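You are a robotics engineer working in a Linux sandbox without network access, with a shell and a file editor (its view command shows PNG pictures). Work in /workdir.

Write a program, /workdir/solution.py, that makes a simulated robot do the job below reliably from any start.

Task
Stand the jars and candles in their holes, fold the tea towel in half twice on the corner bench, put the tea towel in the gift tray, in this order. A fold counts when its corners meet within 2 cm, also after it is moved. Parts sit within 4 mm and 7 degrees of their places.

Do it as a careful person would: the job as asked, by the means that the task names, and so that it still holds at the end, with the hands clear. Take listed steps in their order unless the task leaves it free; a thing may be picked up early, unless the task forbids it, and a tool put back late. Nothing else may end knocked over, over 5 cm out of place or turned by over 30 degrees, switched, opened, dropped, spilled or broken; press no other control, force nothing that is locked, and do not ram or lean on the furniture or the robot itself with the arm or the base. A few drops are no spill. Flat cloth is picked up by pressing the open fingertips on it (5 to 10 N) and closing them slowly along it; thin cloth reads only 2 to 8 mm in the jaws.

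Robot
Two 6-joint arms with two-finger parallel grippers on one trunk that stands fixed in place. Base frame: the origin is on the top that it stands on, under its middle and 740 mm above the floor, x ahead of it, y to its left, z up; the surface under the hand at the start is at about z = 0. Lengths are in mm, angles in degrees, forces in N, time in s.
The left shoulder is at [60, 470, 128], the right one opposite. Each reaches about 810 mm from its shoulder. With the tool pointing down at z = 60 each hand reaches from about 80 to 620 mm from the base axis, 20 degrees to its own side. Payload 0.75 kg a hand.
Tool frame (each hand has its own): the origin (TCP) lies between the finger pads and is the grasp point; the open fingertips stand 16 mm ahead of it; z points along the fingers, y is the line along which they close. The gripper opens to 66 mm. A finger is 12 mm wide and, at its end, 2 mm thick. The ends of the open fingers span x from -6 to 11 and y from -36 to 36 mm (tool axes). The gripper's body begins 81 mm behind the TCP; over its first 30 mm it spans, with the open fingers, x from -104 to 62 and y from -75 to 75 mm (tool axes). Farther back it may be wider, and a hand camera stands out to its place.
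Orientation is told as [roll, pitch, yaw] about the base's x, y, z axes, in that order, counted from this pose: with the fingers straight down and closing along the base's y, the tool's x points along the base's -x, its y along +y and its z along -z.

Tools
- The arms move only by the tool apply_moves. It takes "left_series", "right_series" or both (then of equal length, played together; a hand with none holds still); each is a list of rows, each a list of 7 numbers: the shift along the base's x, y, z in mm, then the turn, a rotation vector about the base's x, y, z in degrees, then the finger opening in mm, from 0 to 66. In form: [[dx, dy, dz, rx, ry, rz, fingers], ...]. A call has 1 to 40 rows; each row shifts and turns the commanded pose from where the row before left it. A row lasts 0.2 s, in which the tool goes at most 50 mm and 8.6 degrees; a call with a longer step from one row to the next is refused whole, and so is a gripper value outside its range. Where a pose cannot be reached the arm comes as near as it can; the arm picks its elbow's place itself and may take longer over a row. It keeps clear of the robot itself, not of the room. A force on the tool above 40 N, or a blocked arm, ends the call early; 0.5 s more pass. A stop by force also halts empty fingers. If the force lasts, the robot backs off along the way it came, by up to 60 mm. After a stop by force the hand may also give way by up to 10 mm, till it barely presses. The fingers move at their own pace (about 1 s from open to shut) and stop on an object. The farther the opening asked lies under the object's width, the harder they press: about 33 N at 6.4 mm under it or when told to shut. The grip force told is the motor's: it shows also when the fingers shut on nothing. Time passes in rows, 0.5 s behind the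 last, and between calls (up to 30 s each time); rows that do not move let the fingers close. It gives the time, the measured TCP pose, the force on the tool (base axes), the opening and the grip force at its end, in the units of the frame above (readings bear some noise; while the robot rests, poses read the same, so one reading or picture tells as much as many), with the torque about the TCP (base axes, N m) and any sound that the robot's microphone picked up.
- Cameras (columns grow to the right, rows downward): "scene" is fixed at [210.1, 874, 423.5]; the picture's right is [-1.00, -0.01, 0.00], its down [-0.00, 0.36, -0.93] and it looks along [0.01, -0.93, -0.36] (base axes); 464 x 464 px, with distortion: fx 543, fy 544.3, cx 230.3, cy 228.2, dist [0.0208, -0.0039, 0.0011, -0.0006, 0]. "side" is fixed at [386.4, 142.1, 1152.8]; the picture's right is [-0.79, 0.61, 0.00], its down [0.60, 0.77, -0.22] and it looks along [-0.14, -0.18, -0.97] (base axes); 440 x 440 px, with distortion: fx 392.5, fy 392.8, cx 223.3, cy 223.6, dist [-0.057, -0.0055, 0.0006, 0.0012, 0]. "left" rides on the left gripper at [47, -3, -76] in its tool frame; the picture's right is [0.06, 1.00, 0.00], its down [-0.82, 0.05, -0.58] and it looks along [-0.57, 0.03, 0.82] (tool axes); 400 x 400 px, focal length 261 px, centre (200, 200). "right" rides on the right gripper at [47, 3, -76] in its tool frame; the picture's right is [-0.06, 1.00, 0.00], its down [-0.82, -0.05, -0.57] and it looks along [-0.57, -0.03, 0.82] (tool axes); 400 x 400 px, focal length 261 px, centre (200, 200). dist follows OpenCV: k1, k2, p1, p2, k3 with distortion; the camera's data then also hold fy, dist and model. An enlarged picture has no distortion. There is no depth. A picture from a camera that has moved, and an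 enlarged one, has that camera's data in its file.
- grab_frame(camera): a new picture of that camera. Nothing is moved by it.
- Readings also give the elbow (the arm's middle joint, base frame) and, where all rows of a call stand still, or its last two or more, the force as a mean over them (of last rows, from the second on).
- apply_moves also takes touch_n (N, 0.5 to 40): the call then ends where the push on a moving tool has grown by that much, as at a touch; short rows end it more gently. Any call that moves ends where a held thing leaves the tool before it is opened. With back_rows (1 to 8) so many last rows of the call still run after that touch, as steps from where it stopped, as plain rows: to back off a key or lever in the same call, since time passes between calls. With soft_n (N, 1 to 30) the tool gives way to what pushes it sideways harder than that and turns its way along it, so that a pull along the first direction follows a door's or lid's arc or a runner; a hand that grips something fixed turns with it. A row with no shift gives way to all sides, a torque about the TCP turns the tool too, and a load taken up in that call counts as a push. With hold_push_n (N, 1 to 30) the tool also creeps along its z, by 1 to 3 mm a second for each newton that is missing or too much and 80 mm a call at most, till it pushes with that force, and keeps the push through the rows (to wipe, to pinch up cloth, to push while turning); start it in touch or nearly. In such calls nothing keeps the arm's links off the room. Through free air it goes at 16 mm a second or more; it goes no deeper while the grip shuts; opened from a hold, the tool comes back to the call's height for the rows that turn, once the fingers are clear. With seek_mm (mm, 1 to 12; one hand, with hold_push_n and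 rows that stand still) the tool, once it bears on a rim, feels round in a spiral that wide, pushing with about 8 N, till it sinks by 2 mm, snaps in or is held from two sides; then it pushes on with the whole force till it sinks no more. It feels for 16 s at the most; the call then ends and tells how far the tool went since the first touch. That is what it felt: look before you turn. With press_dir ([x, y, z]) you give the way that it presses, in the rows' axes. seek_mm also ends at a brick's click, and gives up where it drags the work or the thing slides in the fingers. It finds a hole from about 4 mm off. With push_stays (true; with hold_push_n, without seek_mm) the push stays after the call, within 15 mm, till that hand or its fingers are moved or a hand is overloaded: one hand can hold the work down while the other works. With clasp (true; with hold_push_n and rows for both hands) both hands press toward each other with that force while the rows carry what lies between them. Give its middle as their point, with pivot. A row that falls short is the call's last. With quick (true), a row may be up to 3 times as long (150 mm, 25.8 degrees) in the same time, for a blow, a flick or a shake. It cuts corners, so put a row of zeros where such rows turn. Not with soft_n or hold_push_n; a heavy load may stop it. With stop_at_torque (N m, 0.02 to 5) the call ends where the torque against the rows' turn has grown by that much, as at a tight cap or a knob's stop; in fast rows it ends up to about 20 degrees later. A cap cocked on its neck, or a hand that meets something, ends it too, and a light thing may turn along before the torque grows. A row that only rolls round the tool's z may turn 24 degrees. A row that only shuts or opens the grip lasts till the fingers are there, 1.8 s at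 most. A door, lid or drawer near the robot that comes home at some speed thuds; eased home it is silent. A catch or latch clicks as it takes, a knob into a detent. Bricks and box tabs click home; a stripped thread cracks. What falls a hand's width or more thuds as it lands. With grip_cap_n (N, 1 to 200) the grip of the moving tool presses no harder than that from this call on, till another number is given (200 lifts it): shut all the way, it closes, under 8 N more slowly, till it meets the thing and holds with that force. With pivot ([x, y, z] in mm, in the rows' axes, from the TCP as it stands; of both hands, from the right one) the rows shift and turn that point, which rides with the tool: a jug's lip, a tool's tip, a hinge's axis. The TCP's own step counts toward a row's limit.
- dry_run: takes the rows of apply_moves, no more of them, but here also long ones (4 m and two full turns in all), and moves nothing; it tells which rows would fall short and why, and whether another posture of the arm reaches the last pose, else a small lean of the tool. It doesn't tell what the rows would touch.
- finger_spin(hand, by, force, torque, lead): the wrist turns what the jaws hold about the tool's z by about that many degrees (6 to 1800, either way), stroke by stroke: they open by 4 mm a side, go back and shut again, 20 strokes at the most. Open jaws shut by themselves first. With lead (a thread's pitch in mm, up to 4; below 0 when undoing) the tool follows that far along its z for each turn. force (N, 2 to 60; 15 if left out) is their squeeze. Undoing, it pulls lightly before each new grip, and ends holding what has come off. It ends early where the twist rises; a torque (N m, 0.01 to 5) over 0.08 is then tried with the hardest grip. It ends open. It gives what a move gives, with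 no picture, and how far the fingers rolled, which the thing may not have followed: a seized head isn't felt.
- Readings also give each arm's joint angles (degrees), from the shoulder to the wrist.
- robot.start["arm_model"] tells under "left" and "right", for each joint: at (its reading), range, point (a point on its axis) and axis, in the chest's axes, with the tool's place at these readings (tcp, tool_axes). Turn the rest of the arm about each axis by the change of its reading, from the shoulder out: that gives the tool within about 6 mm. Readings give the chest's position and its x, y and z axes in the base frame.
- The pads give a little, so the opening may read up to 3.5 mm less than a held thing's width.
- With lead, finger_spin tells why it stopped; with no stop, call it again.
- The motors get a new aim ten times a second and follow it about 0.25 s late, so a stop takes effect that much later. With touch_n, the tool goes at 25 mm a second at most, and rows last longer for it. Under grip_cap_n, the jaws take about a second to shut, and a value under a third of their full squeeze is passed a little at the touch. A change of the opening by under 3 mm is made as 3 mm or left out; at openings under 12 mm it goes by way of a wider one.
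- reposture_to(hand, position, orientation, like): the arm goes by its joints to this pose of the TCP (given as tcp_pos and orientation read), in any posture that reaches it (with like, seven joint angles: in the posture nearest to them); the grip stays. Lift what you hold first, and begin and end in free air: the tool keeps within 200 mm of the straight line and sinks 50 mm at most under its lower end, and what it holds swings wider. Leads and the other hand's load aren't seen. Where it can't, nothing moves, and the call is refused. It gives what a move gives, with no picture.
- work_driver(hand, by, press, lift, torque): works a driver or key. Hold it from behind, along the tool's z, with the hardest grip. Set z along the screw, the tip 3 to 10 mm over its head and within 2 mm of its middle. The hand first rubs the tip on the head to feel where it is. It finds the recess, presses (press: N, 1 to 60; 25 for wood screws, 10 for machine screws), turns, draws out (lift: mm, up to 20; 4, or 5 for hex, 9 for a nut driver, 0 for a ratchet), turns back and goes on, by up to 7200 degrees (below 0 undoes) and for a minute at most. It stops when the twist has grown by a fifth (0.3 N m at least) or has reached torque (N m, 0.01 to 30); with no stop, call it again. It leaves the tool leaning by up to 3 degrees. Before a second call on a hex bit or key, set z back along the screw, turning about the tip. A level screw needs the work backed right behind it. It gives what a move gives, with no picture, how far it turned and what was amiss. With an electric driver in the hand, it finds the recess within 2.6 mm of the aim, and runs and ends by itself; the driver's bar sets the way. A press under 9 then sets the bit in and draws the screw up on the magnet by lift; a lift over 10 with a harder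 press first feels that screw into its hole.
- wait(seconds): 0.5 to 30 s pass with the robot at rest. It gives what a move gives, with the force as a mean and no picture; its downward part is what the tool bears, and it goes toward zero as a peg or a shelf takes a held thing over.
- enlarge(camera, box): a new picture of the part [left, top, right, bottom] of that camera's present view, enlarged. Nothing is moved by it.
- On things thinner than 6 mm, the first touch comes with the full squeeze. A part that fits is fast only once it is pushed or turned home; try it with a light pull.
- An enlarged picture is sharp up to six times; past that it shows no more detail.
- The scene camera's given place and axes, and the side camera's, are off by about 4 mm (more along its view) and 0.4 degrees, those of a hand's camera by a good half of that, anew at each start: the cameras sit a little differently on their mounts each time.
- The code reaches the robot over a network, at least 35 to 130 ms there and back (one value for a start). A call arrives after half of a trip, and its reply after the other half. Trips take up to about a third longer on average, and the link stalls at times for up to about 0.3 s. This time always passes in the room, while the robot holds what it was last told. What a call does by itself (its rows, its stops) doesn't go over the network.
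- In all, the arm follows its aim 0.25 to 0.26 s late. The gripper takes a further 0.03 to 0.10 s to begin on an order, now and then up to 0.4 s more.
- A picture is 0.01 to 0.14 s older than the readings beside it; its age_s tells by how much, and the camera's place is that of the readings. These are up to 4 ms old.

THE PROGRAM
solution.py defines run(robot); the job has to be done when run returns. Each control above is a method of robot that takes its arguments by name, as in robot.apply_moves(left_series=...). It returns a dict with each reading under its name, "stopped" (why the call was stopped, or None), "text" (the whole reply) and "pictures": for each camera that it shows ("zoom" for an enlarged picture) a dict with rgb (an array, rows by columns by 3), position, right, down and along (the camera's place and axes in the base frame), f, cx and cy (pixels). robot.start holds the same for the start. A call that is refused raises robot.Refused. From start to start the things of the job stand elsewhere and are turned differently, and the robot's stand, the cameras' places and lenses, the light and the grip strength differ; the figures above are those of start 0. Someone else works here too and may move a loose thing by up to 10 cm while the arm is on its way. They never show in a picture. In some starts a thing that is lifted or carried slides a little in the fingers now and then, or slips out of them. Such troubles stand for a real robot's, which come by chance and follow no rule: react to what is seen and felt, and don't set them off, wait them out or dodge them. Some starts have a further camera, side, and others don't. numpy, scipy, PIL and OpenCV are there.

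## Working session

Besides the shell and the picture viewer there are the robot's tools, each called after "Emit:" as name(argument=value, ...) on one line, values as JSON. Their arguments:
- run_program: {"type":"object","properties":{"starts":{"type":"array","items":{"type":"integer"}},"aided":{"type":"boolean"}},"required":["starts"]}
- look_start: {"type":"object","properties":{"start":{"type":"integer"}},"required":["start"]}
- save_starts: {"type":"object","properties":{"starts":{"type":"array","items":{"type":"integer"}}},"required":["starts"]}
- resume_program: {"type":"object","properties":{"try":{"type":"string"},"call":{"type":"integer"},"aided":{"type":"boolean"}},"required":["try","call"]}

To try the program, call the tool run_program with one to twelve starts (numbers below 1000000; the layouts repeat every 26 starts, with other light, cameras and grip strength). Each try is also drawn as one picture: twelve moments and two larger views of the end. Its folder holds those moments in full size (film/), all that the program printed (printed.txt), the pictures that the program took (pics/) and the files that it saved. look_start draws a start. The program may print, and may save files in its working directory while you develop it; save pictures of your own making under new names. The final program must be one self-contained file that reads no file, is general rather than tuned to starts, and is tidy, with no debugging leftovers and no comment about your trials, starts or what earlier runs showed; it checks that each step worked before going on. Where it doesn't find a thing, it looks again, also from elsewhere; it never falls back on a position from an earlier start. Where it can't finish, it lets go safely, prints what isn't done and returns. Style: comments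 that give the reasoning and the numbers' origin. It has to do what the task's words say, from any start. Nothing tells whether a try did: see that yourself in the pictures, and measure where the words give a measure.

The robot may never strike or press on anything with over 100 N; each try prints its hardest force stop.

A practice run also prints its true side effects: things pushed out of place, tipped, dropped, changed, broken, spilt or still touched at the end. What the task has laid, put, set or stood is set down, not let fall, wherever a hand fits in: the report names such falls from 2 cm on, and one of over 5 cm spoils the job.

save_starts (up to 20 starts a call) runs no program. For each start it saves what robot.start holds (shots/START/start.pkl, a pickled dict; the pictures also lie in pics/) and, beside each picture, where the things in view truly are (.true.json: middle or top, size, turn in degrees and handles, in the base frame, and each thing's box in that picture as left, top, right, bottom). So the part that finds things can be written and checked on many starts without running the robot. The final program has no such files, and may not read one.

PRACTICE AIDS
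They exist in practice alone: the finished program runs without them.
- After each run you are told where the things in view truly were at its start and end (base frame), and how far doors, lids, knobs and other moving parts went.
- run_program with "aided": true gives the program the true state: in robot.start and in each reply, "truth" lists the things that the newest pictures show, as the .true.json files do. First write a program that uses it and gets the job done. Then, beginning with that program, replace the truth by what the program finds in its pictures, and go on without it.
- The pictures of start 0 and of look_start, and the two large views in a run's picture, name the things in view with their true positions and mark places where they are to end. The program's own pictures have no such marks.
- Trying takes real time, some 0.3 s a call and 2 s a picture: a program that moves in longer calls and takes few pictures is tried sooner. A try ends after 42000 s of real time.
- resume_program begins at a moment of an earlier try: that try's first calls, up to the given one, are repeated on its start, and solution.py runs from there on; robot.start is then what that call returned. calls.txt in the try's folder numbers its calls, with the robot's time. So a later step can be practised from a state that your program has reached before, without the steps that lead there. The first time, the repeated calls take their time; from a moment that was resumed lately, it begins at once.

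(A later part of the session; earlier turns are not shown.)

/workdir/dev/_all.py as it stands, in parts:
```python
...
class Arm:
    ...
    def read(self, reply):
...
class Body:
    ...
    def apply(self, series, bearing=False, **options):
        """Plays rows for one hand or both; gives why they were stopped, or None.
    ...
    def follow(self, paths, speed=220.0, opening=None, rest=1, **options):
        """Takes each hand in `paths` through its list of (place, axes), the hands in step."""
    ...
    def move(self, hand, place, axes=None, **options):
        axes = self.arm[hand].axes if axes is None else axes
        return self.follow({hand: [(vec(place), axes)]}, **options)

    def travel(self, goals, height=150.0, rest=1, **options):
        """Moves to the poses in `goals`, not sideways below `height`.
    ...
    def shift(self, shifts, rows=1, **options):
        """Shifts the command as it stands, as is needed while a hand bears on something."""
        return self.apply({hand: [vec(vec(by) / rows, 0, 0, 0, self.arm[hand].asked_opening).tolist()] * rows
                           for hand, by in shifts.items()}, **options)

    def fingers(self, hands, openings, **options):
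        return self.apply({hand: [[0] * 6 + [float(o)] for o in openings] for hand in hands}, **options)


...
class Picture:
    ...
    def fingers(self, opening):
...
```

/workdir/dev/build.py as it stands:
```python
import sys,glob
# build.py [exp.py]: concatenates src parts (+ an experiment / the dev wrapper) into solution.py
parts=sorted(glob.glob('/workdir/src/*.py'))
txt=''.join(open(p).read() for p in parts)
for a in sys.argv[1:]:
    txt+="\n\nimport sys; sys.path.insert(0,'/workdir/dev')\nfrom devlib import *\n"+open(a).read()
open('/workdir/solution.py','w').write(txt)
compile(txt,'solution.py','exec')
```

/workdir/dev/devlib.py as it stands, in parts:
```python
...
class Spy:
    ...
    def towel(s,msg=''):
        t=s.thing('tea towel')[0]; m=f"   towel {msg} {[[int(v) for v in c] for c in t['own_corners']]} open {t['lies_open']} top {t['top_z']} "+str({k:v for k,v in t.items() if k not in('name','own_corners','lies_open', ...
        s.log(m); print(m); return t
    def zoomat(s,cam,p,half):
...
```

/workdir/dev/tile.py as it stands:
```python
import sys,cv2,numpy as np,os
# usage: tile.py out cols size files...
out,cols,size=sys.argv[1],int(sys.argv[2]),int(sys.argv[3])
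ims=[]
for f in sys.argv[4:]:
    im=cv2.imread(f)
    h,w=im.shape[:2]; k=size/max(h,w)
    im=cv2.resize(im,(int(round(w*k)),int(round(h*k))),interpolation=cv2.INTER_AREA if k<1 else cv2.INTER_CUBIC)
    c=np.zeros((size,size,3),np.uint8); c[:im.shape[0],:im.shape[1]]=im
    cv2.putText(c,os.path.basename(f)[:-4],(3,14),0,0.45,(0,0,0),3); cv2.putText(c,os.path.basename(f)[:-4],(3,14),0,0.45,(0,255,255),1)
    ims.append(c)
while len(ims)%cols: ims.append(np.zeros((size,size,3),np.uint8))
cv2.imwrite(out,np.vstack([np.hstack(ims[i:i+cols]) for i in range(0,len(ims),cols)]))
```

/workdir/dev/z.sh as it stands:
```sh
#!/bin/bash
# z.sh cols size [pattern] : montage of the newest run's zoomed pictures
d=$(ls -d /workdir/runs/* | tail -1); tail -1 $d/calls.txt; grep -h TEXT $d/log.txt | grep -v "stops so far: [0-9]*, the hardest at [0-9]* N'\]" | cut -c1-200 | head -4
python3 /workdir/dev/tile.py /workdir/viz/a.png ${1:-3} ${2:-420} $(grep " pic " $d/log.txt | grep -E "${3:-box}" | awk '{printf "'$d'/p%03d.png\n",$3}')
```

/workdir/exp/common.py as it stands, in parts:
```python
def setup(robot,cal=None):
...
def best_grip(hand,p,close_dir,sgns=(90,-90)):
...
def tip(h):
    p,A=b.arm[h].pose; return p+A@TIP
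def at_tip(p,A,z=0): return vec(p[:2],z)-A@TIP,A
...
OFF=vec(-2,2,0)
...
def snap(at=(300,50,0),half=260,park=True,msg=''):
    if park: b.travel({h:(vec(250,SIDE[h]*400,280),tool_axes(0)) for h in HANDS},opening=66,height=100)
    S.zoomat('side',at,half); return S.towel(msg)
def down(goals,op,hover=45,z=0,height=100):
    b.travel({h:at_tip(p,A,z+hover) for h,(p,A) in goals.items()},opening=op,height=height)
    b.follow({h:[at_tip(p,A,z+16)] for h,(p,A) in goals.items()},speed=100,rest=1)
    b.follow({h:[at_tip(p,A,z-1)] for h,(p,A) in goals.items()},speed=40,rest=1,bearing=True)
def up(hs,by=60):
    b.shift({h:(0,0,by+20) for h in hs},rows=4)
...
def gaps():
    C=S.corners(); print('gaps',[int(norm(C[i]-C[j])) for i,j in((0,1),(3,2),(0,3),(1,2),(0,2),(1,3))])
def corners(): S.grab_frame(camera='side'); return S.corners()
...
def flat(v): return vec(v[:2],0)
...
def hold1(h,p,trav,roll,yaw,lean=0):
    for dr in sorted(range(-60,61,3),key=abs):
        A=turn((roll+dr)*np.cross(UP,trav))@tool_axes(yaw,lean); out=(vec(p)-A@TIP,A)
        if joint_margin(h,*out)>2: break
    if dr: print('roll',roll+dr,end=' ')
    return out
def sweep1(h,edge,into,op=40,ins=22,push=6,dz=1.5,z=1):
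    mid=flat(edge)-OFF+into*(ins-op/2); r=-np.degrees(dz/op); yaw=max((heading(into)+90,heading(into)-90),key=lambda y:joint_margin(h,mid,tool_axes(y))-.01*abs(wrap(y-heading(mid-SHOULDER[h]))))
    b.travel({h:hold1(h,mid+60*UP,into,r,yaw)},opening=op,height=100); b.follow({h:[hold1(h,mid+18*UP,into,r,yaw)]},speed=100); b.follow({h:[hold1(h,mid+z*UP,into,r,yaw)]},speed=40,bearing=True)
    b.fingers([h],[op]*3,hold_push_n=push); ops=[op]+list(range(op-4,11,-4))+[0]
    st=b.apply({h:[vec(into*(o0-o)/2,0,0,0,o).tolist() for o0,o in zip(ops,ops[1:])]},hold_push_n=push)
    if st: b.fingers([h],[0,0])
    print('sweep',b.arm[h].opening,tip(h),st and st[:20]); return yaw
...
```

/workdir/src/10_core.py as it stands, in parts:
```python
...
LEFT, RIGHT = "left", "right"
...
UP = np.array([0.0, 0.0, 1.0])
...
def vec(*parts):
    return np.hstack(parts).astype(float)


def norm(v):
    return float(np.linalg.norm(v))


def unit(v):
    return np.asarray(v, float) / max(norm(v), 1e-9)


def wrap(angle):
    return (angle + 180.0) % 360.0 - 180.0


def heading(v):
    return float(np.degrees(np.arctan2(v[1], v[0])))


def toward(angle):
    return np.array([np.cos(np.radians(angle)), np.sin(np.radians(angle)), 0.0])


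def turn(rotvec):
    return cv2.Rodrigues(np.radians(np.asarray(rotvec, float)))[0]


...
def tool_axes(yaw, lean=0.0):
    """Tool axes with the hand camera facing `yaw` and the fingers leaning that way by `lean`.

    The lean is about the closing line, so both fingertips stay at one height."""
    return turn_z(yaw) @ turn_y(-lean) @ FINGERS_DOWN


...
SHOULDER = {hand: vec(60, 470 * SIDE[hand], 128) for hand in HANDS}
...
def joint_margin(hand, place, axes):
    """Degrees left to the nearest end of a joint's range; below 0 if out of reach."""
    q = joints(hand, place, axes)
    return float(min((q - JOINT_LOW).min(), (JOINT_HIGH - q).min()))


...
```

View /workdir/viz/a.png

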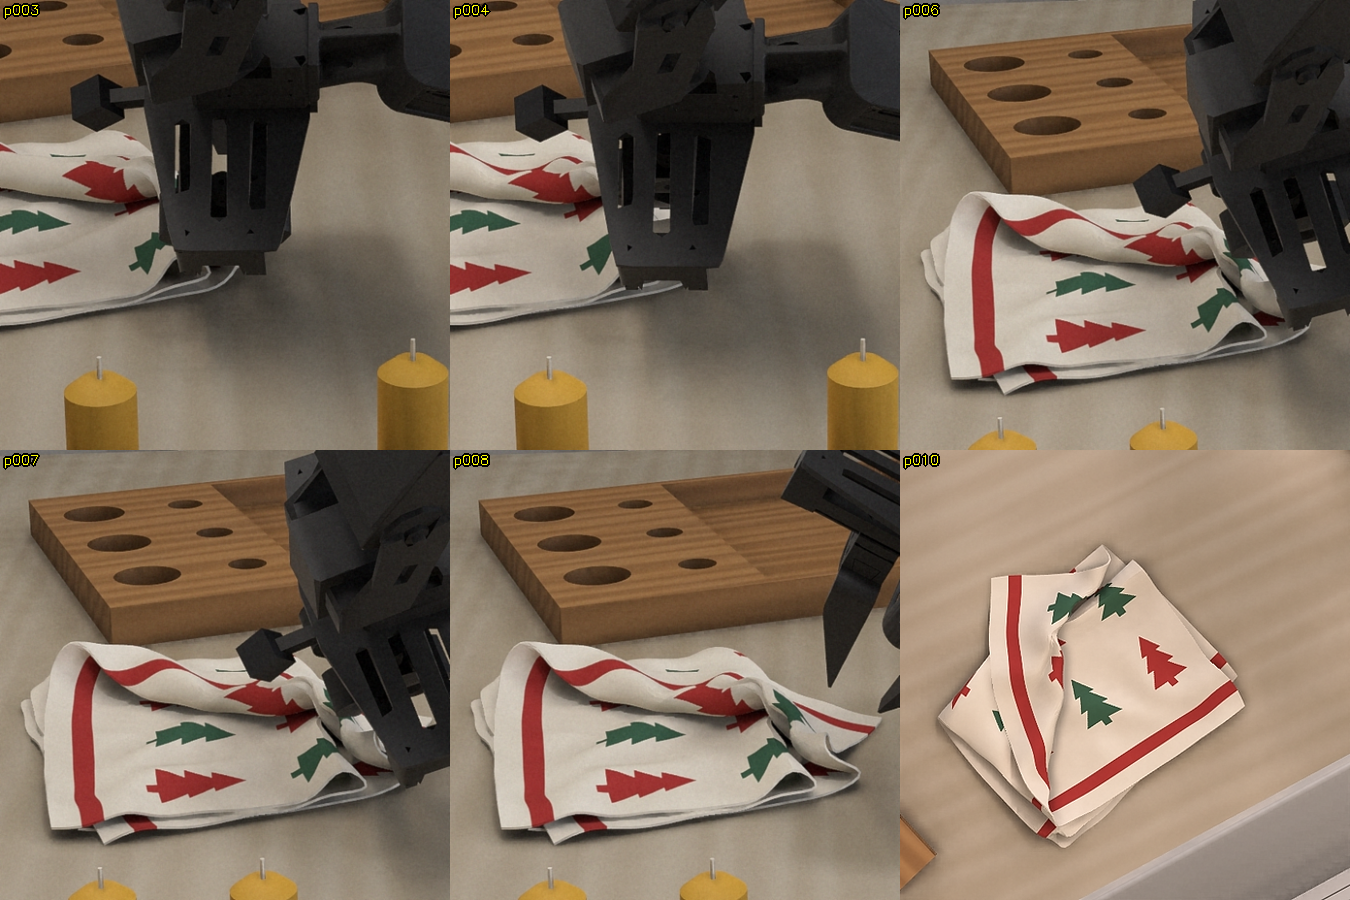

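```bash
cd /workdir && cat > exp/f5.py <<'EOF'
def run(robot):
    setup(robot,'010_start2')
    C=corners(); h=LEFT; n=unit(vec(1,.5,0)); c=flat(C[1])-OFF; z=lambda:(S.zoomat('scene',c+10*UP,45),S.towel()); A=tool_axes(heading(n)-90,0)
    for push,secs in ((3,0),(15,8)):
        b.travel({h:at_tip(c-35*n,A,60)},opening=0,height=80); b.follow({h:[at_tip(c-35*n,A,14)]},speed=80); b.follow({h:[at_tip(c+2*n,A,12)]},speed=40)
        b.fingers([h],[0]*(4+5*secs),hold_push_n=push); z(); up([h],50); S.wait(seconds=1); z()
EOF
python3 dev/build.py exp/common.py exp/f5.py
```

```text
(no output)
```

Emit:
resume_program(try="runs/064_start2", call=246, aided=true)

```text
start 2: the program ran to its end; ended at 352 s after 19 calls; force stops 0; side effects: none; picture: runs/066_start2/film.png
truly, at the start (base frame, mm): gift tray middle [317.0, -305.0, 12.0], turned -74.0 degrees; jam jar middle [256.0, 394.0, 33.0], turned -90.0 degrees; jam jar middle [330.0, 394.0, 33.0], turned -90.0 degrees; jam jar middle [404.0, 394.0, 33.0], turned -90.0 degrees; beeswax candle middle [256.0, 326.0, 41.0], turned -90.0 degrees; beeswax candle middle [352.0, 326.0, 41.0], turned -94.0 degrees; beeswax candle middle [404.0, 326.0, 41.0], turned -90.0 degrees; tea towel middle [339.0, 25.0, 21.0], its own corners [[338.0, 142.0, 2.0], [279.0, 7.0, 2.0], [370.0, -80.0, 1.0], [404.0, 107.0, 1.0]], 23% lying open; corner bench top [300.0, 28.0, 0.0], turned -90.0 degrees; gift tray top [262.0, -320.0, 6.0], turned -74.0 degrees; plywood goods board middle [330.0, 362.0, 5.0], turned -90.0 degrees
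truly, at the end (base frame, mm): gift tray middle [317.0, -305.0, 12.0], turned -74.0 degrees; jam jar middle [256.0, 394.0, 33.0], turned -90.0 degrees; jam jar middle [330.0, 394.0, 33.0], turned -90.0 degrees; jam jar middle [404.0, 394.0, 33.0], turned -90.0 degrees; beeswax candle middle [256.0, 326.0, 41.0], turned -90.0 degrees; beeswax candle middle [352.0, 326.0, 41.0], turned -94.0 degrees; beeswax candle middle [404.0, 326.0, 41.0], turned -90.0 degrees; tea towel middle [386.0, 41.0, 5.0], its own corners [[471.0, 119.0, 4.0], [444.0, 125.0, 19.0], [460.0, 119.0, 2.0], [452.0, 132.0, 1.0]], 27% lying open; corner bench top [300.0, 28.0, 0.0], turned -90.0 degrees; gift tray top [262.0, -320.0, 6.0], turned -74.0 degrees; plywood goods board middle [330.0, 362.0, 5.0], turned -90.0 degrees; green t-shirt middle [379.0, 560.0, 35.0], its own corners (two of the hem, then the upper outer ends) [[281.0, 538.0, 2.0], [371.0, 525.0, 1.0], [450.0, 489.0, 1.0], [344.0, 658.0, 1.0]], the middle of its top edge [476.0, 599.0, 8.0], 22% lying open
   towel  [[470, 121, 4], [447, 127, 6], [458, 120, 1], [451, 134, 1]] open 0.26 top 26.0 
   towel  [[469, 121, 6], [441, 125, 19], [458, 121, 3], [450, 134, 1]] open 0.26 top 26.0 
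   towel  [[473, 117, 2], [451, 125, 6], [461, 117, 0], [454, 131, 1]] open 0.26 top 26.0 
   towel  [[471, 119, 4], [444, 125, 19], [460, 119, 2], [452, 132, 1]] open 0.27 top 26.0
```

```bash
cd /workdir && dev/z.sh 4 390
```

```text
265 351.8 s enlarge
```

View /workdir/viz/a.png

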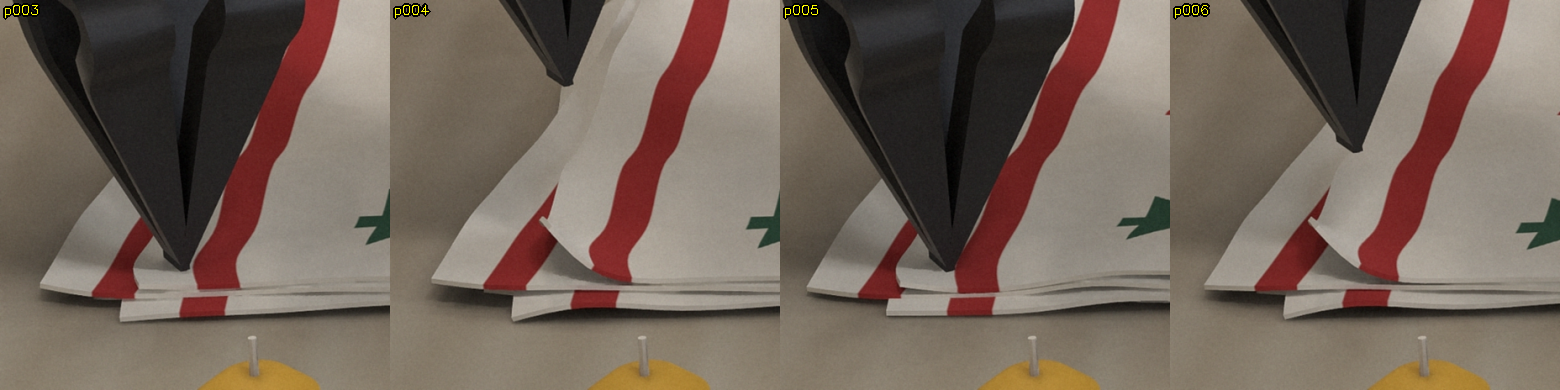

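```bash
cd /workdir
cat >> exp/common.py <<'EOF'
def flap2(p0,p1,K0,d,u=25,depth=18,op=30,over=0,z=None,h=LEFT,zs=-1):
    n0=np.cross(d,UP); s=unit(K0-p0); f=np.cross(UP,s); h0=heading(f); h1=heading(n0); g=p0-OFF+u*s
    side=max((90,-90),key=lambda k:min(joint_margin(h,*hold1(h,g,f,-45,h0+k)),joint_margin(h,*hold1(h,p1,n0,0,h1+k))))
    up45=(f+UP)/2**.5; P=lambda a,zz,o=op:hold1(h,g+a*f+zz*UP+up45*(o/2+2),f,-45,h0+side)
    b.travel({h:P(-15,50)},opening=op,height=100); b.follow({h:[P(-15,zs+13)]},speed=100); b.follow({h:[P(-15,zs)]},speed=40,bearing=True)
    b.fingers([h],[op]*2,hold_push_n=2,press_dir=[0,0,-1]); b.shift({h:flat(P(depth,0)[0]-b.arm[h].place)},rows=6,hold_push_n=2,press_dir=[0,0,-1]); z(g)
    b.follow({h:[P(depth,zs+4)]},speed=60,rest=0,bearing=True)
    b.apply({h:[vec(-up45*op/6,0,0,0,op*k/3).tolist() for k in (2,1,0)]+[[0]*7]},bearing=True); print('scoop',b.arm[h].opening,tip(h)); z(g)
    a=flat(tip(h)); e_=p1-OFF-u*d+(over-depth)*n0; m=(a+e_)/2; r=(e_-a)/2; path=[]
    for t in np.linspace(0,1,9)[1:]:
        hd=h0+wrap(h1-h0)*t; path.append(hold1(h,m-np.cos(np.pi*t)*r+(.9*norm(r)*np.sin(np.pi*t)+5+9*t)*UP,toward(hd),-45+75*t,hd+side))
    b.follow({h:path[:4]},speed=100); z(m+50*UP); b.follow({h:path[4:]},speed=100); z(m+50*UP); S.towel()
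    b.fingers([h],[24]); B=path[-1][1]; b.follow({h:[hold1(h,e_+25*n0+16*UP,n0,20,h1+side),hold1(h,e_+35*n0+70*UP,n0,0,h1+side)]},speed=60); z(m+50*UP)
EOF
cat > exp/f4.py <<'EOF'
def run(robot):
    setup(robot,'010_start2')
    C=corners(); p0,p1=flat(C[1]),flat(C[0]+C[2]+C[3])/3; z=lambda p:S.zoomat('scene',p,100)
    flap2(p0,p1,vec(415,-60,0),unit(vec(.12,1,0)),z=z,over=4); gaps(); snap((380,50,0),170)
EOF
python3 dev/build.py exp/common.py exp/f4.py
```

```text
(no output)
```

Emit:
resume_program(try="runs/063_start2", call=222, aided=true)

```text
start 2: the program ran to its end; ended at 324 s after 21 calls; force stops 0; side effects: none; picture: runs/067_start2/film.png
truly, at the start (base frame, mm): gift tray middle [317.0, -305.0, 12.0], turned -74.0 degrees; jam jar middle [256.0, 394.0, 33.0], turned -90.0 degrees; jam jar middle [330.0, 394.0, 33.0], turned -90.0 degrees; jam jar middle [404.0, 394.0, 33.0], turned -90.0 degrees; beeswax candle middle [256.0, 326.0, 41.0], turned -90.0 degrees; beeswax candle middle [352.0, 326.0, 41.0], turned -94.0 degrees; beeswax candle middle [404.0, 326.0, 41.0], turned -90.0 degrees; tea towel middle [339.0, 25.0, 21.0], its own corners [[338.0, 142.0, 2.0], [279.0, 7.0, 2.0], [370.0, -80.0, 1.0], [404.0, 107.0, 1.0]], 23% lying open; corner bench top [300.0, 28.0, 0.0], turned -90.0 degrees; gift tray top [262.0, -320.0, 6.0], turned -74.0 degrees; plywood goods board middle [330.0, 362.0, 5.0], turned -90.0 degrees
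truly, at the end (base frame, mm): gift tray middle [317.0, -305.0, 12.0], turned -74.0 degrees; jam jar middle [256.0, 394.0, 33.0], turned -90.0 degrees; jam jar middle [330.0, 394.0, 33.0], turned -90.0 degrees; jam jar middle [404.0, 394.0, 33.0], turned -90.0 degrees; beeswax candle middle [256.0, 326.0, 41.0], turned -90.0 degrees; beeswax candle middle [352.0, 326.0, 41.0], turned -94.0 degrees; beeswax candle middle [404.0, 326.0, 41.0], turned -90.0 degrees; tea towel middle [378.0, 40.0, 6.0], its own corners [[463.0, 121.0, 5.0], [416.0, 122.0, 15.0], [450.0, 120.0, 4.0], [442.0, 133.0, 1.0]], 27% lying open; corner bench top [300.0, 28.0, 0.0], turned -90.0 degrees; gift tray top [262.0, -320.0, 6.0], turned -74.0 degrees; plywood goods board middle [330.0, 362.0, 5.0], turned -90.0 degrees; green t-shirt middle [379.0, 560.0, 35.0], its own corners (two of the hem, then the upper outer ends) [[281.0, 538.0, 2.0], [371.0, 525.0, 1.0], [450.0, 489.0, 1.0], [344.0, 658.0, 1.0]], the middle of its top edge [476.0, 599.0, 8.0], 22% lying open
scoop 12.0 [310.2  52.2  24.6]
roll -28.875 roll -1.5 roll 21.0    towel  [[462, 121, 5], [338, 86, 79], [450, 120, 4], [442, 133, 1]] open 0.27 top 85.0 
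roll 14 gaps [48, 15, 24, 35, 13, 31]
   towel  [[463, 121, 5], [416, 122, 15], [450, 120, 4], [442, 133, 1]] open 0.27 top 30.0
```

```bash
cd /workdir && dev/z.sh 3 450
```

```text
243 323.9 s enlarge
   TEXT ['left hand out of reach, approached as far as the arm can: row 6 (row 6: joint 6 at its end (1 is at the shoulder); short by 7.0 mm and 3.0 degrees)']
   TEXT ['left hand out of reach, approached as far as the arm can: row 1 (row 1: joint 6 at its end (1 is at the shoulder); short by 16.0 mm and 7.0 degrees)']
   TEXT ['left hand out of reach, approached as far as the arm can: row 1 (row 1: joint 6 at its end (1 is at the shoulder); short by 11.0 mm and 4.0 degrees)']
```

View /workdir/viz/a.png

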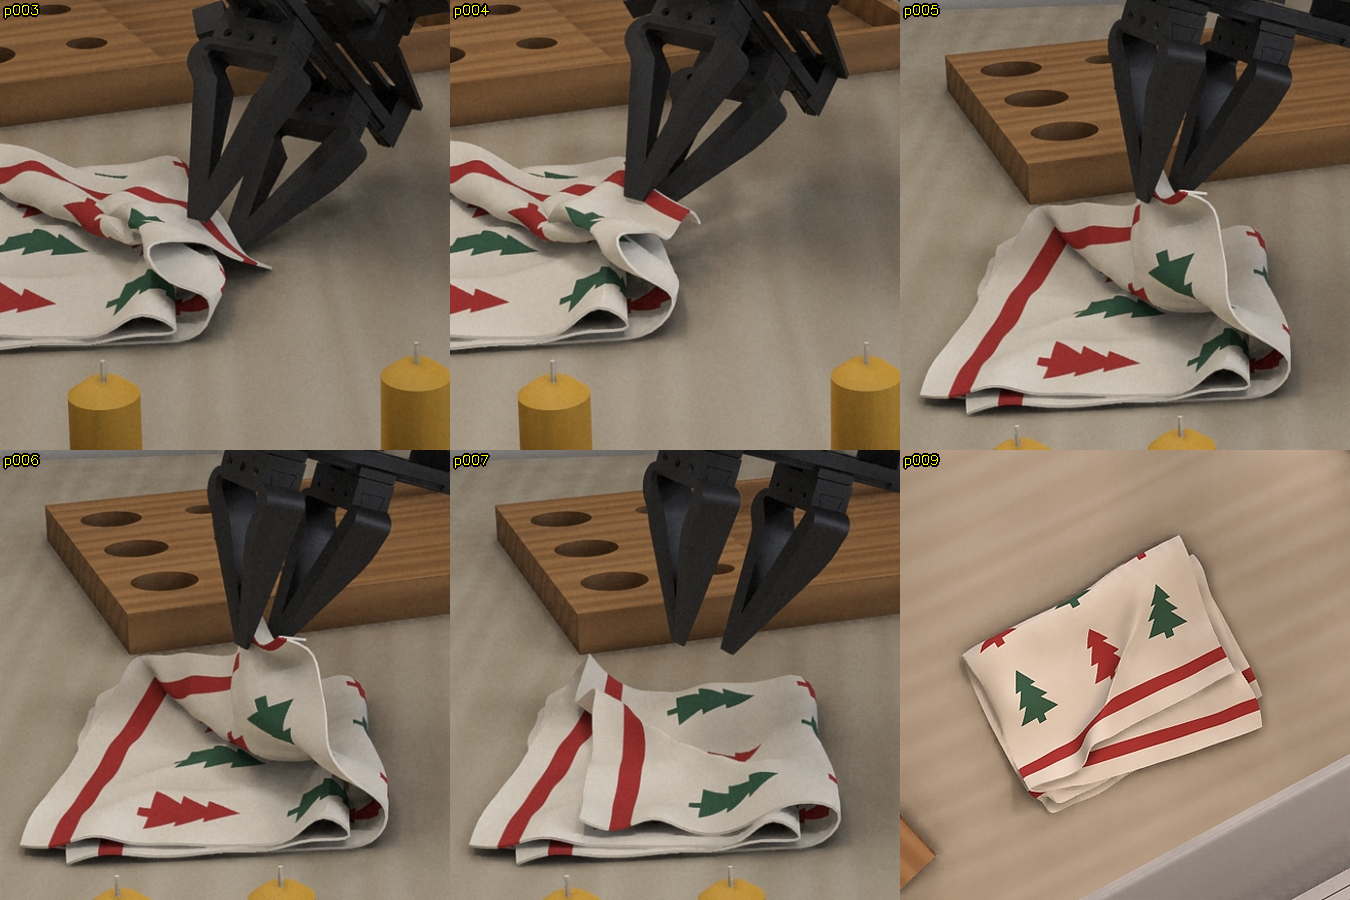

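```bash
cd /workdir && python3 - <<'EOF'
s=open('exp/common.py').read()
s=s.replace("side=max((90,-90),key=lambda k:min(joint_margin(h,*hold1(h,g,f,-45,h0+k)),joint_margin(h,*hold1(h,p1,n0,0,h1+k))))","side=min((90,-90),key=lambda k:abs(wrap((h0+h1)/2+k-heading(g-SHOULDER[h]))))")
open('exp/common.py','w').write(s)
EOF
python3 dev/build.py exp/common.py exp/f4.py
```

```text
(no output)
```

Emit:
resume_program(try="runs/063_start2", call=222, aided=true)

```text
start 2: the program ran to its end; ended at 321 s after 21 calls; force stops 0; side effects: none; picture: runs/068_start2/film.png
truly, at the start (base frame, mm): gift tray middle [317.0, -305.0, 12.0], turned -74.0 degrees; jam jar middle [256.0, 394.0, 33.0], turned -90.0 degrees; jam jar middle [330.0, 394.0, 33.0], turned -90.0 degrees; jam jar middle [404.0, 394.0, 33.0], turned -90.0 degrees; beeswax candle middle [256.0, 326.0, 41.0], turned -90.0 degrees; beeswax candle middle [352.0, 326.0, 41.0], turned -94.0 degrees; beeswax candle middle [404.0, 326.0, 41.0], turned -90.0 degrees; tea towel middle [339.0, 25.0, 21.0], its own corners [[338.0, 142.0, 2.0], [279.0, 7.0, 2.0], [370.0, -80.0, 1.0], [404.0, 107.0, 1.0]], 23% lying open; corner bench top [300.0, 28.0, 0.0], turned -90.0 degrees; gift tray top [262.0, -320.0, 6.0], turned -74.0 degrees; plywood goods board middle [330.0, 362.0, 5.0], turned -90.0 degrees
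truly, at the end (base frame, mm): gift tray middle [317.0, -305.0, 12.0], turned -74.0 degrees; jam jar middle [256.0, 394.0, 33.0], turned -90.0 degrees; jam jar middle [330.0, 394.0, 33.0], turned -90.0 degrees; jam jar middle [404.0, 394.0, 33.0], turned -90.0 degrees; beeswax candle middle [256.0, 326.0, 41.0], turned -90.0 degrees; beeswax candle middle [352.0, 326.0, 41.0], turned -94.0 degrees; beeswax candle middle [404.0, 326.0, 41.0], turned -90.0 degrees; tea towel middle [382.0, 42.0, 6.0], its own corners [[460.0, 125.0, 1.0], [437.0, 125.0, 26.0], [448.0, 124.0, 1.0], [440.0, 137.0, 1.0]], 26% lying open; corner bench top [300.0, 28.0, 0.0], turned -90.0 degrees; gift tray top [262.0, -320.0, 6.0], turned -74.0 degrees; plywood goods board middle [330.0, 362.0, 5.0], turned -90.0 degrees; green t-shirt middle [379.0, 560.0, 35.0], its own corners (two of the hem, then the upper outer ends) [[281.0, 538.0, 2.0], [371.0, 525.0, 1.0], [450.0, 489.0, 1.0], [344.0, 658.0, 1.0]], the middle of its top edge [476.0, 599.0, 8.0], 22% lying open
scoop 11.4 [308.6  52.1  16.3]
roll 21.0    towel  [[462, 122, 4], [423, 112, 15], [450, 121, 3], [442, 134, 1]] open 0.23 top 41.0 
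roll 14 gaps [33, 15, 23, 27, 12, 27]
   towel  [[460, 125, 1], [437, 125, 26], [448, 124, 1], [440, 137, 1]] open 0.26 top 32.0
```

```bash
cd /workdir && dev/z.sh 3 450
```

```text
243 320.5 s enlarge
```

View /workdir/viz/a.png

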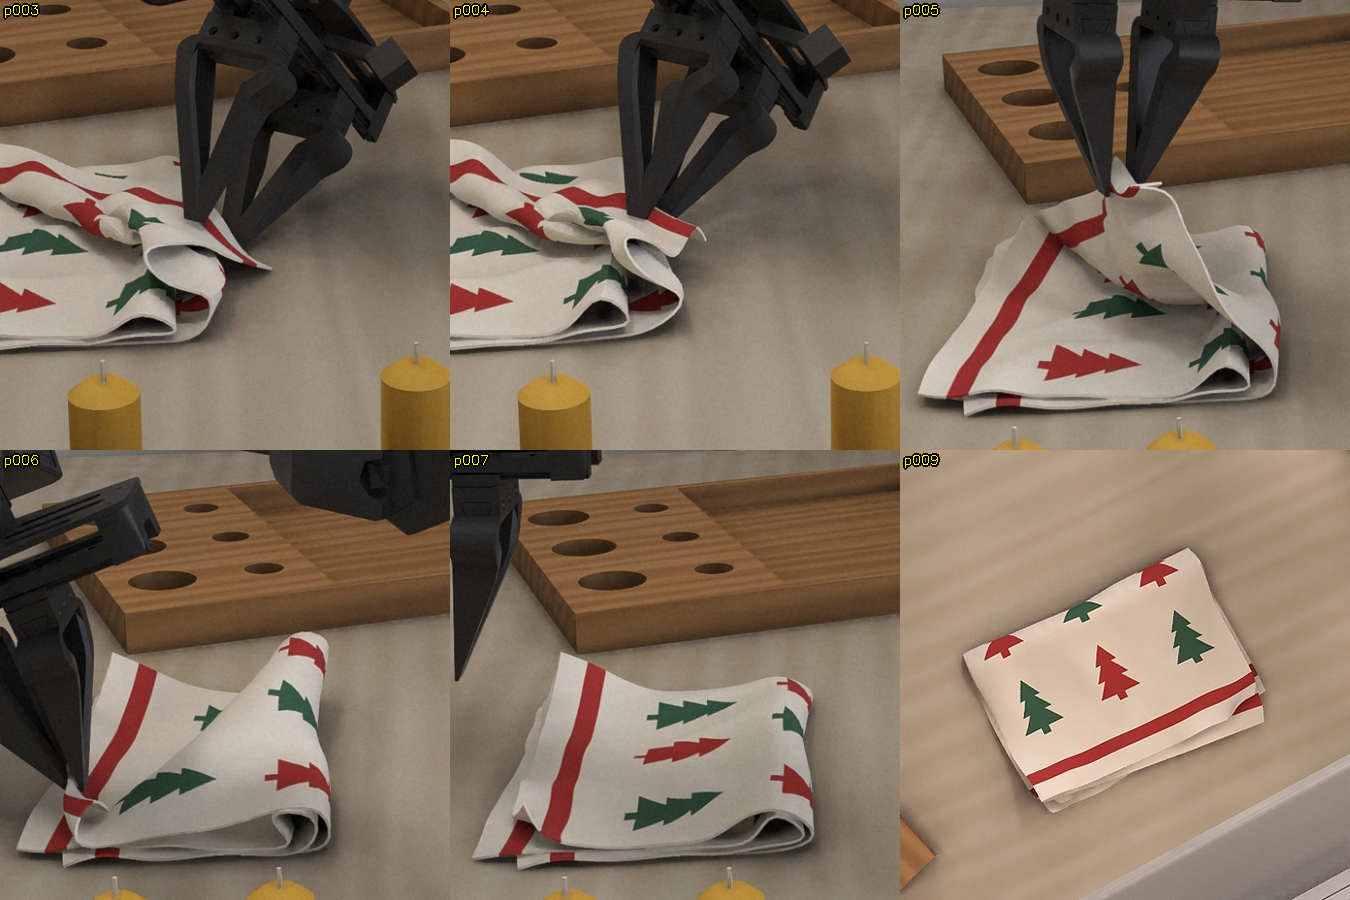

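```bash
cd /workdir && cat >> exp/common.py <<'EOF'
def page(p0,p1,K0,d,u=25,op=50,z=None,h=LEFT,zt=24,elev=45):
    s=unit(K0-p0); f=np.cross(UP,s); n=unit(p1-p0); hd=heading(f+n); g=p0-OFF+u*s; f=toward(hd)
    side=min((90,-90),key=lambda k:abs(wrap(hd+k-heading(g-SHOULDER[h]))))
    def P(q,zz,el=elev):
        upv=np.sin(np.radians(el))*f+np.cos(np.radians(el))*UP; return hold1(h,q+zz*UP+upv*(op/2+2),f,el-90,hd+side)
    b.travel({h:P(g-15*f,50)},opening=op,height=100); b.follow({h:[P(g-15*f,12)]},speed=100); b.follow({h:[P(g-15*f,1)]},speed=40,bearing=True)
    a=p0-OFF; L_=norm(p1-p0)
    b.follow({h:[P(g+10*f,1),P(a+40*n,zt+6),P(a+65*n,zt+6)]},speed=60,bearing=True); z(g+30*n)
    for k,zz in ((.55,zt),(.7,zt-3),(.85,zt-6),(1.12,zt-8)):
        b.follow({h:[P(a+k*L_*n,zz)]},speed=70); z((p0+p1)/2+20*UP)
    b.move(h,b.arm[h].place+60*UP)
EOF
cat > exp/f4.py <<'EOF'
def run(robot):
    setup(robot,'010_start2')
    C=corners(); p0,p1=flat(C[1]),flat(C[0]+C[2]+C[3])/3; z=lambda p:S.zoomat('scene',p,100)
    page(p0,p1,vec(415,-60,0),unit(vec(.12,1,0)),z=z); gaps(); snap((380,50,0),170)
EOF
python3 dev/build.py exp/common.py exp/f4.py
```

```text
(no output)
```

Emit:
resume_program(try="runs/063_start2", call=222, aided=true)

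```text
start 2: the program ran to its end; ended at 316 s after 19 calls; force stops 0; side effects: none; picture: runs/069_start2/film.png
truly, at the start (base frame, mm): gift tray middle [317.0, -305.0, 12.0], turned -74.0 degrees; jam jar middle [256.0, 394.0, 33.0], turned -90.0 degrees; jam jar middle [330.0, 394.0, 33.0], turned -90.0 degrees; jam jar middle [404.0, 394.0, 33.0], turned -90.0 degrees; beeswax candle middle [256.0, 326.0, 41.0], turned -90.0 degrees; beeswax candle middle [352.0, 326.0, 41.0], turned -94.0 degrees; beeswax candle middle [404.0, 326.0, 41.0], turned -90.0 degrees; tea towel middle [339.0, 25.0, 21.0], its own corners [[338.0, 142.0, 2.0], [279.0, 7.0, 2.0], [370.0, -80.0, 1.0], [404.0, 107.0, 1.0]], 23% lying open; corner bench top [300.0, 28.0, 0.0], turned -90.0 degrees; gift tray top [262.0, -320.0, 6.0], turned -74.0 degrees; plywood goods board middle [330.0, 362.0, 5.0], turned -90.0 degrees
truly, at the end (base frame, mm): gift tray middle [317.0, -305.0, 12.0], turned -74.0 degrees; jam jar middle [256.0, 394.0, 33.0], turned -90.0 degrees; jam jar middle [330.0, 394.0, 33.0], turned -90.0 degrees; jam jar middle [404.0, 394.0, 33.0], turned -90.0 degrees; beeswax candle middle [256.0, 326.0, 41.0], turned -90.0 degrees; beeswax candle middle [352.0, 326.0, 41.0], turned -94.0 degrees; beeswax candle middle [404.0, 326.0, 41.0], turned -90.0 degrees; tea towel middle [378.0, 39.0, 6.0], its own corners [[464.0, 120.0, 4.0], [425.0, 105.0, 10.0], [450.0, 120.0, 4.0], [442.0, 132.0, 1.0]], 27% lying open; corner bench top [300.0, 28.0, 0.0], turned -90.0 degrees; gift tray top [262.0, -320.0, 6.0], turned -74.0 degrees; plywood goods board middle [330.0, 362.0, 5.0], turned -90.0 degrees; green t-shirt middle [379.0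, 560.0, 35.0], its own corners (two of the hem, then the upper outer ends) [[281.0, 538.0, 2.0], [371.0, 525.0, 1.0], [450.0, 489.0, 1.0], [344.0, 658.0, 1.0]], the middle of its top edge [476.0, 599.0, 8.0], 22% lying open
gaps [42, 14, 25, 29, 14, 33]
   towel  [[464, 120, 4], [425, 105, 10], [450, 120, 4], [442, 132, 1]] open 0.27 top 30.0
```

```bash
cd /workdir && dev/z.sh 3 450
```

```text
241 316.2 s enlarge
```

View /workdir/viz/a.png

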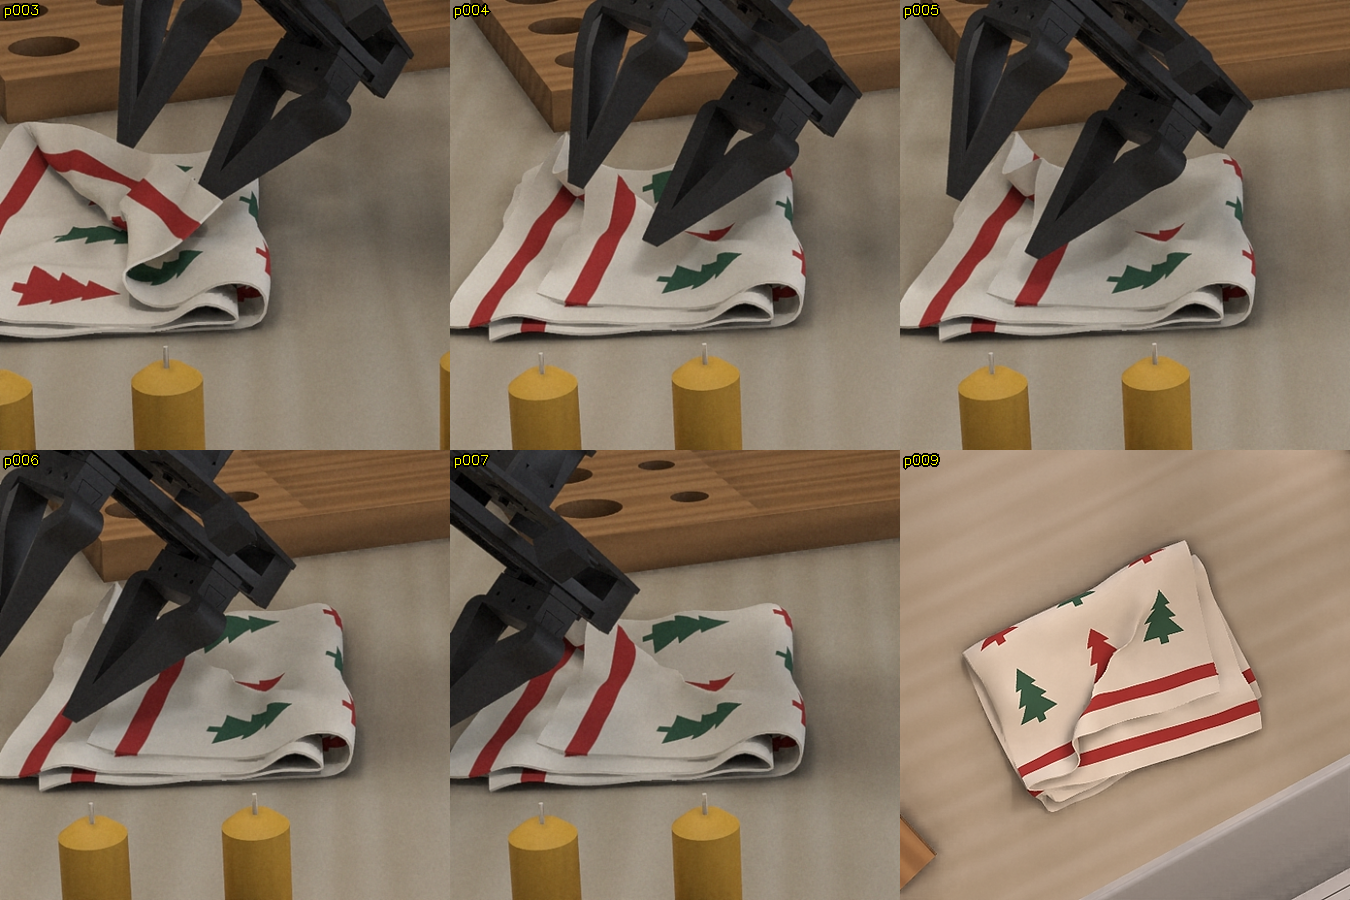

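```bash
cd /workdir
cat > exp/f5.py <<'EOF'
def slide(h,anchor,out,op0=28,op1=16,push=6,dz=2.0,z=2,k=2):
    A=best_grip(h,anchor,heading(out)); mid=anchor-out*(op0/2+1)-OFF; C=corners(); ax=np.cross(UP,out); tilt=lambda o:np.degrees(dz/(o+2))
    down({h:(mid,turn(ax*tilt(op0))@A)},op0,height=50,z=z); b.fingers([h],[op0]*3,hold_push_n=push); S.zoomat('scene',anchor,70)
    ops=list(range(op0-4,op1-1,-4))
    st=b.apply({h:[vec(out*k,ax*(tilt(o)-tilt(o+4)),o).tolist() for o in ops]+[[0]*6+[op1]]},hold_push_n=push); S.zoomat('scene',anchor,70)
    b.move(h,b.arm[h].place+40*UP); C2=corners()
    print('slide',h[0],dz,push,op0,op1,'out',int(heading(out)),'moved',np.round((C2-C)@out),st or ''); S.towel()
def run(robot):
    setup(robot,'010_start2'); n=unit(vec(1,-.12,0)); d=np.cross(UP,n)
    C=corners(); slide(LEFT,flat(C[1])+28*n-25*d,n,40,20,dz=1.5,z=7)
    C=corners(); slide(LEFT,flat(C[1])+16*d-30*n,d,32,16,dz=1.5,z=7)
    C=corners(); slide(LEFT,flat(C[1])+14*n-25*d,n,28,16,dz=1.5,z=7)
    gaps(); snap((380,50,0),170)
EOF
python3 dev/build.py exp/common.py exp/f5.py
```

```text
(no output)
```

Emit:
resume_program(try="runs/069_start2", call=241, aided=true)

```text
start 2: the program ran to its end; ended at 354 s after 37 calls; force stops 0; side effects: none; picture: runs/070_start2/film.png
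truly, at the start (base frame, mm): gift tray middle [317.0, -305.0, 12.0], turned -74.0 degrees; jam jar middle [256.0, 394.0, 33.0], turned -90.0 degrees; jam jar middle [330.0, 394.0, 33.0], turned -90.0 degrees; jam jar middle [404.0, 394.0, 33.0], turned -90.0 degrees; beeswax candle middle [256.0, 326.0, 41.0], turned -90.0 degrees; beeswax candle middle [352.0, 326.0, 41.0], turned -94.0 degrees; beeswax candle middle [404.0, 326.0, 41.0], turned -90.0 degrees; tea towel middle [339.0, 25.0, 21.0], its own corners [[338.0, 142.0, 2.0], [279.0, 7.0, 2.0], [370.0, -80.0, 1.0], [404.0, 107.0, 1.0]], 23% lying open; corner bench top [300.0, 28.0, 0.0], turned -90.0 degrees; gift tray top [262.0, -320.0, 6.0], turned -74.0 degrees; plywood goods board middle [330.0, 362.0, 5.0], turned -90.0 degrees
truly, at the end (base frame, mm): gift tray middle [317.0, -305.0, 12.0], turned -74.0 degrees; jam jar middle [256.0, 394.0, 33.0], turned -90.0 degrees; jam jar middle [330.0, 394.0, 33.0], turned -90.0 degrees; jam jar middle [404.0, 394.0, 33.0], turned -90.0 degrees; beeswax candle middle [256.0, 326.0, 41.0], turned -90.0 degrees; beeswax candle middle [352.0, 326.0, 41.0], turned -94.0 degrees; beeswax candle middle [404.0, 326.0, 41.0], turned -90.0 degrees; tea towel middle [387.0, 39.0, 5.0], its own corners [[477.0, 117.0, 1.0], [448.0, 113.0, 10.0], [461.0, 118.0, 3.0], [454.0, 130.0, 1.0]], 27% lying open; corner bench top [300.0, 28.0, 0.0], turned -90.0 degrees; gift tray top [262.0, -320.0, 6.0], turned -74.0 degrees; plywood goods board middle [330.0, 362.0, 5.0], turned -90.0 degrees; green t-shirt middle [379.0, 560.0, 35.0], its own corners (two of the hem, then the upper outer ends) [[281.0, 538.0, 2.0], [371.0, 525.0, 1.0], [450.0, 489.0, 1.0], [344.0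, 658.0, 1.0]], the middle of its top edge [476.0, 599.0, 8.0], 22% lying open
slide l 1.5 6 40 20 out -6 moved [11. 15. 11. 11.] 
   towel  [[475, 118, 1], [440, 104, 8], [461, 118, 3], [453, 131, 1]] open 0.27 top 32.0 
slide l 1.5 6 32 16 out 83 moved [-1. 10. -0. -1.] 
   towel  [[474, 117, 1], [439, 114, 9], [460, 118, 3], [452, 130, 1]] open 0.27 top 26.0 
slide l 1.5 6 28 16 out -6 moved [3. 9. 1. 2.] 
   towel  [[477, 117, 1], [448, 113, 10], [461, 118, 3], [454, 130, 1]] open 0.27 top 26.0 
gaps [30, 14, 26, 15, 16, 20]
   towel  [[477, 117, 1], [448, 113, 10], [461, 118, 3], [454, 130, 1]] open 0.27 top 26.0
```

```bash
cd /workdir && dev/z.sh 4 390
```

```text
278 353.6 s enlarge
```

View /workdir/viz/a.png

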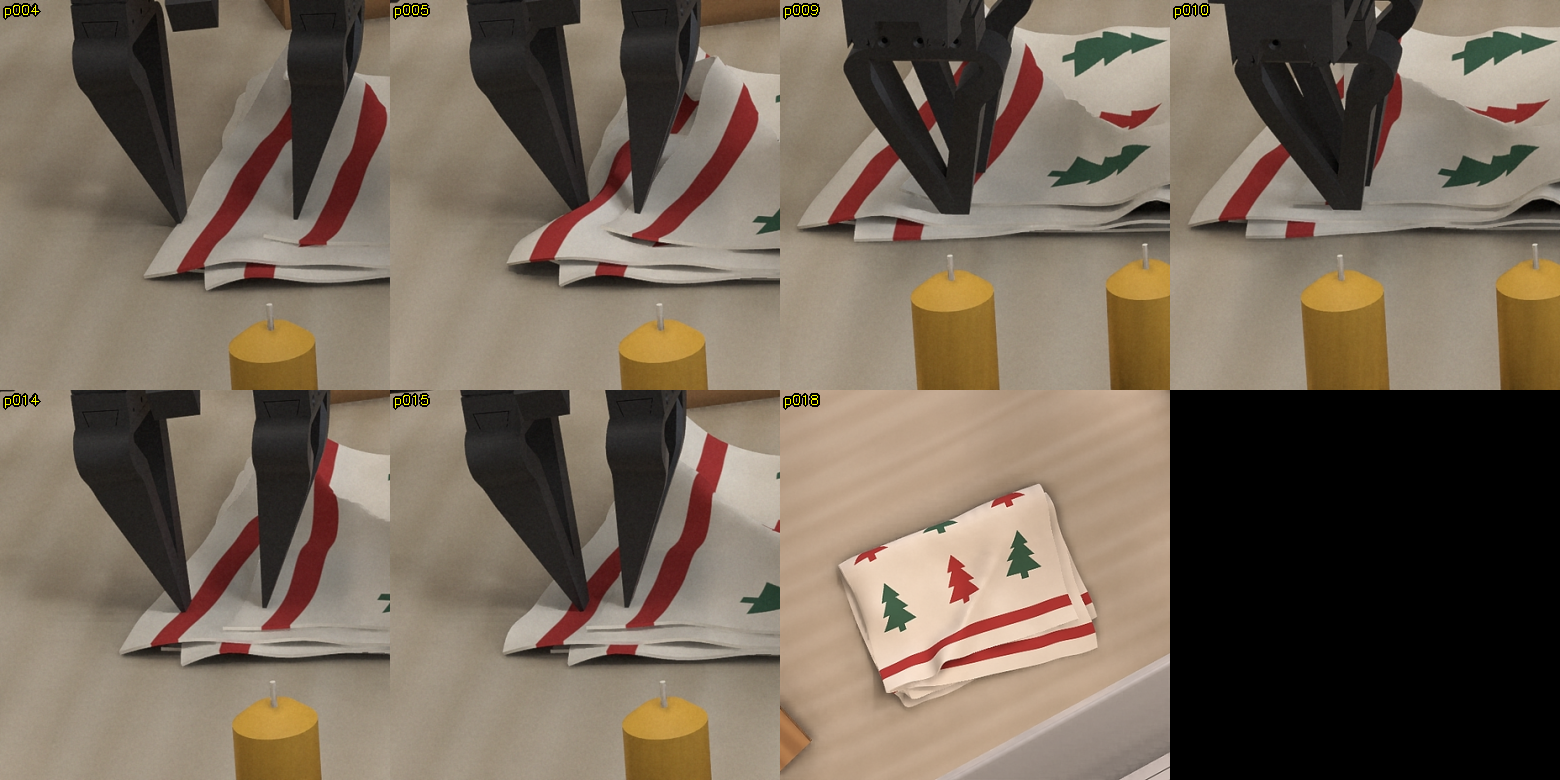

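```bash
cd /workdir
cat > exp/f6.py <<'EOF'
def stow(edge,into,length,bay,back,z,h=RIGHT,ins=30,op=48,dz=6):
    # edge: middle of the gripped side; back: direction (in the bay) from the gripped side to the trailing one
    yaw=sweep1(h,edge,into,op=op,ins=ins,push=6,dz=dz,z=5); z(tip(h)); hang=length-ins; p=flat(tip(h)); side=wrap(yaw-heading(into)); P=lambda q,zz,r=0,t=back:hold1(h,flat(q)+zz*UP,t,r,heading(t)+side)
    b.follow({h:[P(p+15*into,35,0,into),P(p+.5*hang*into,.7*hang,0,into),P(p+.85*hang*into,hang+5,0,into),P(p+.85*hang*into,hang+50,0,into)]},speed=120); z(tip(h)-hang/2*UP); S.towel()
    end=flat(bay)-OFF+back*(length/2)
    b.follow({h:[P(end-15*back,hang+50)]},speed=150,rest=4); S.towel()
    for s,zz,r in ((.15,.98,0),(.3,.8,-10),(.6,.5,-25),(.85,.22,-40),(1,.07,-45)):
        b.follow({h:[P(end-s*hang*back,6+zz*hang,r)]},speed=90)
        if s in (.3,.85): z(bay); S.towel()
    b.fingers([h],[30]); b.follow({h:[P(end-(hang+22)*back,26,-45),P(end-(hang+45)*back,90,-30)]},speed=60); z(bay); gaps(); snap(bay,190)
def run(robot):
    setup(robot,'010_start2'); n=unit(vec(1,-.12,0)); d=np.cross(UP,n); C=corners(); gaps(); z=lambda p:S.zoomat('scene',p,120)
    c=flat(C[2]+C[3])/2; stow(c-195*d-72*n,d,195,vec(262,-320,0),toward(106),z)
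EOF
python3 dev/build.py exp/common.py exp/f6.py
```

```text
(no output)
```

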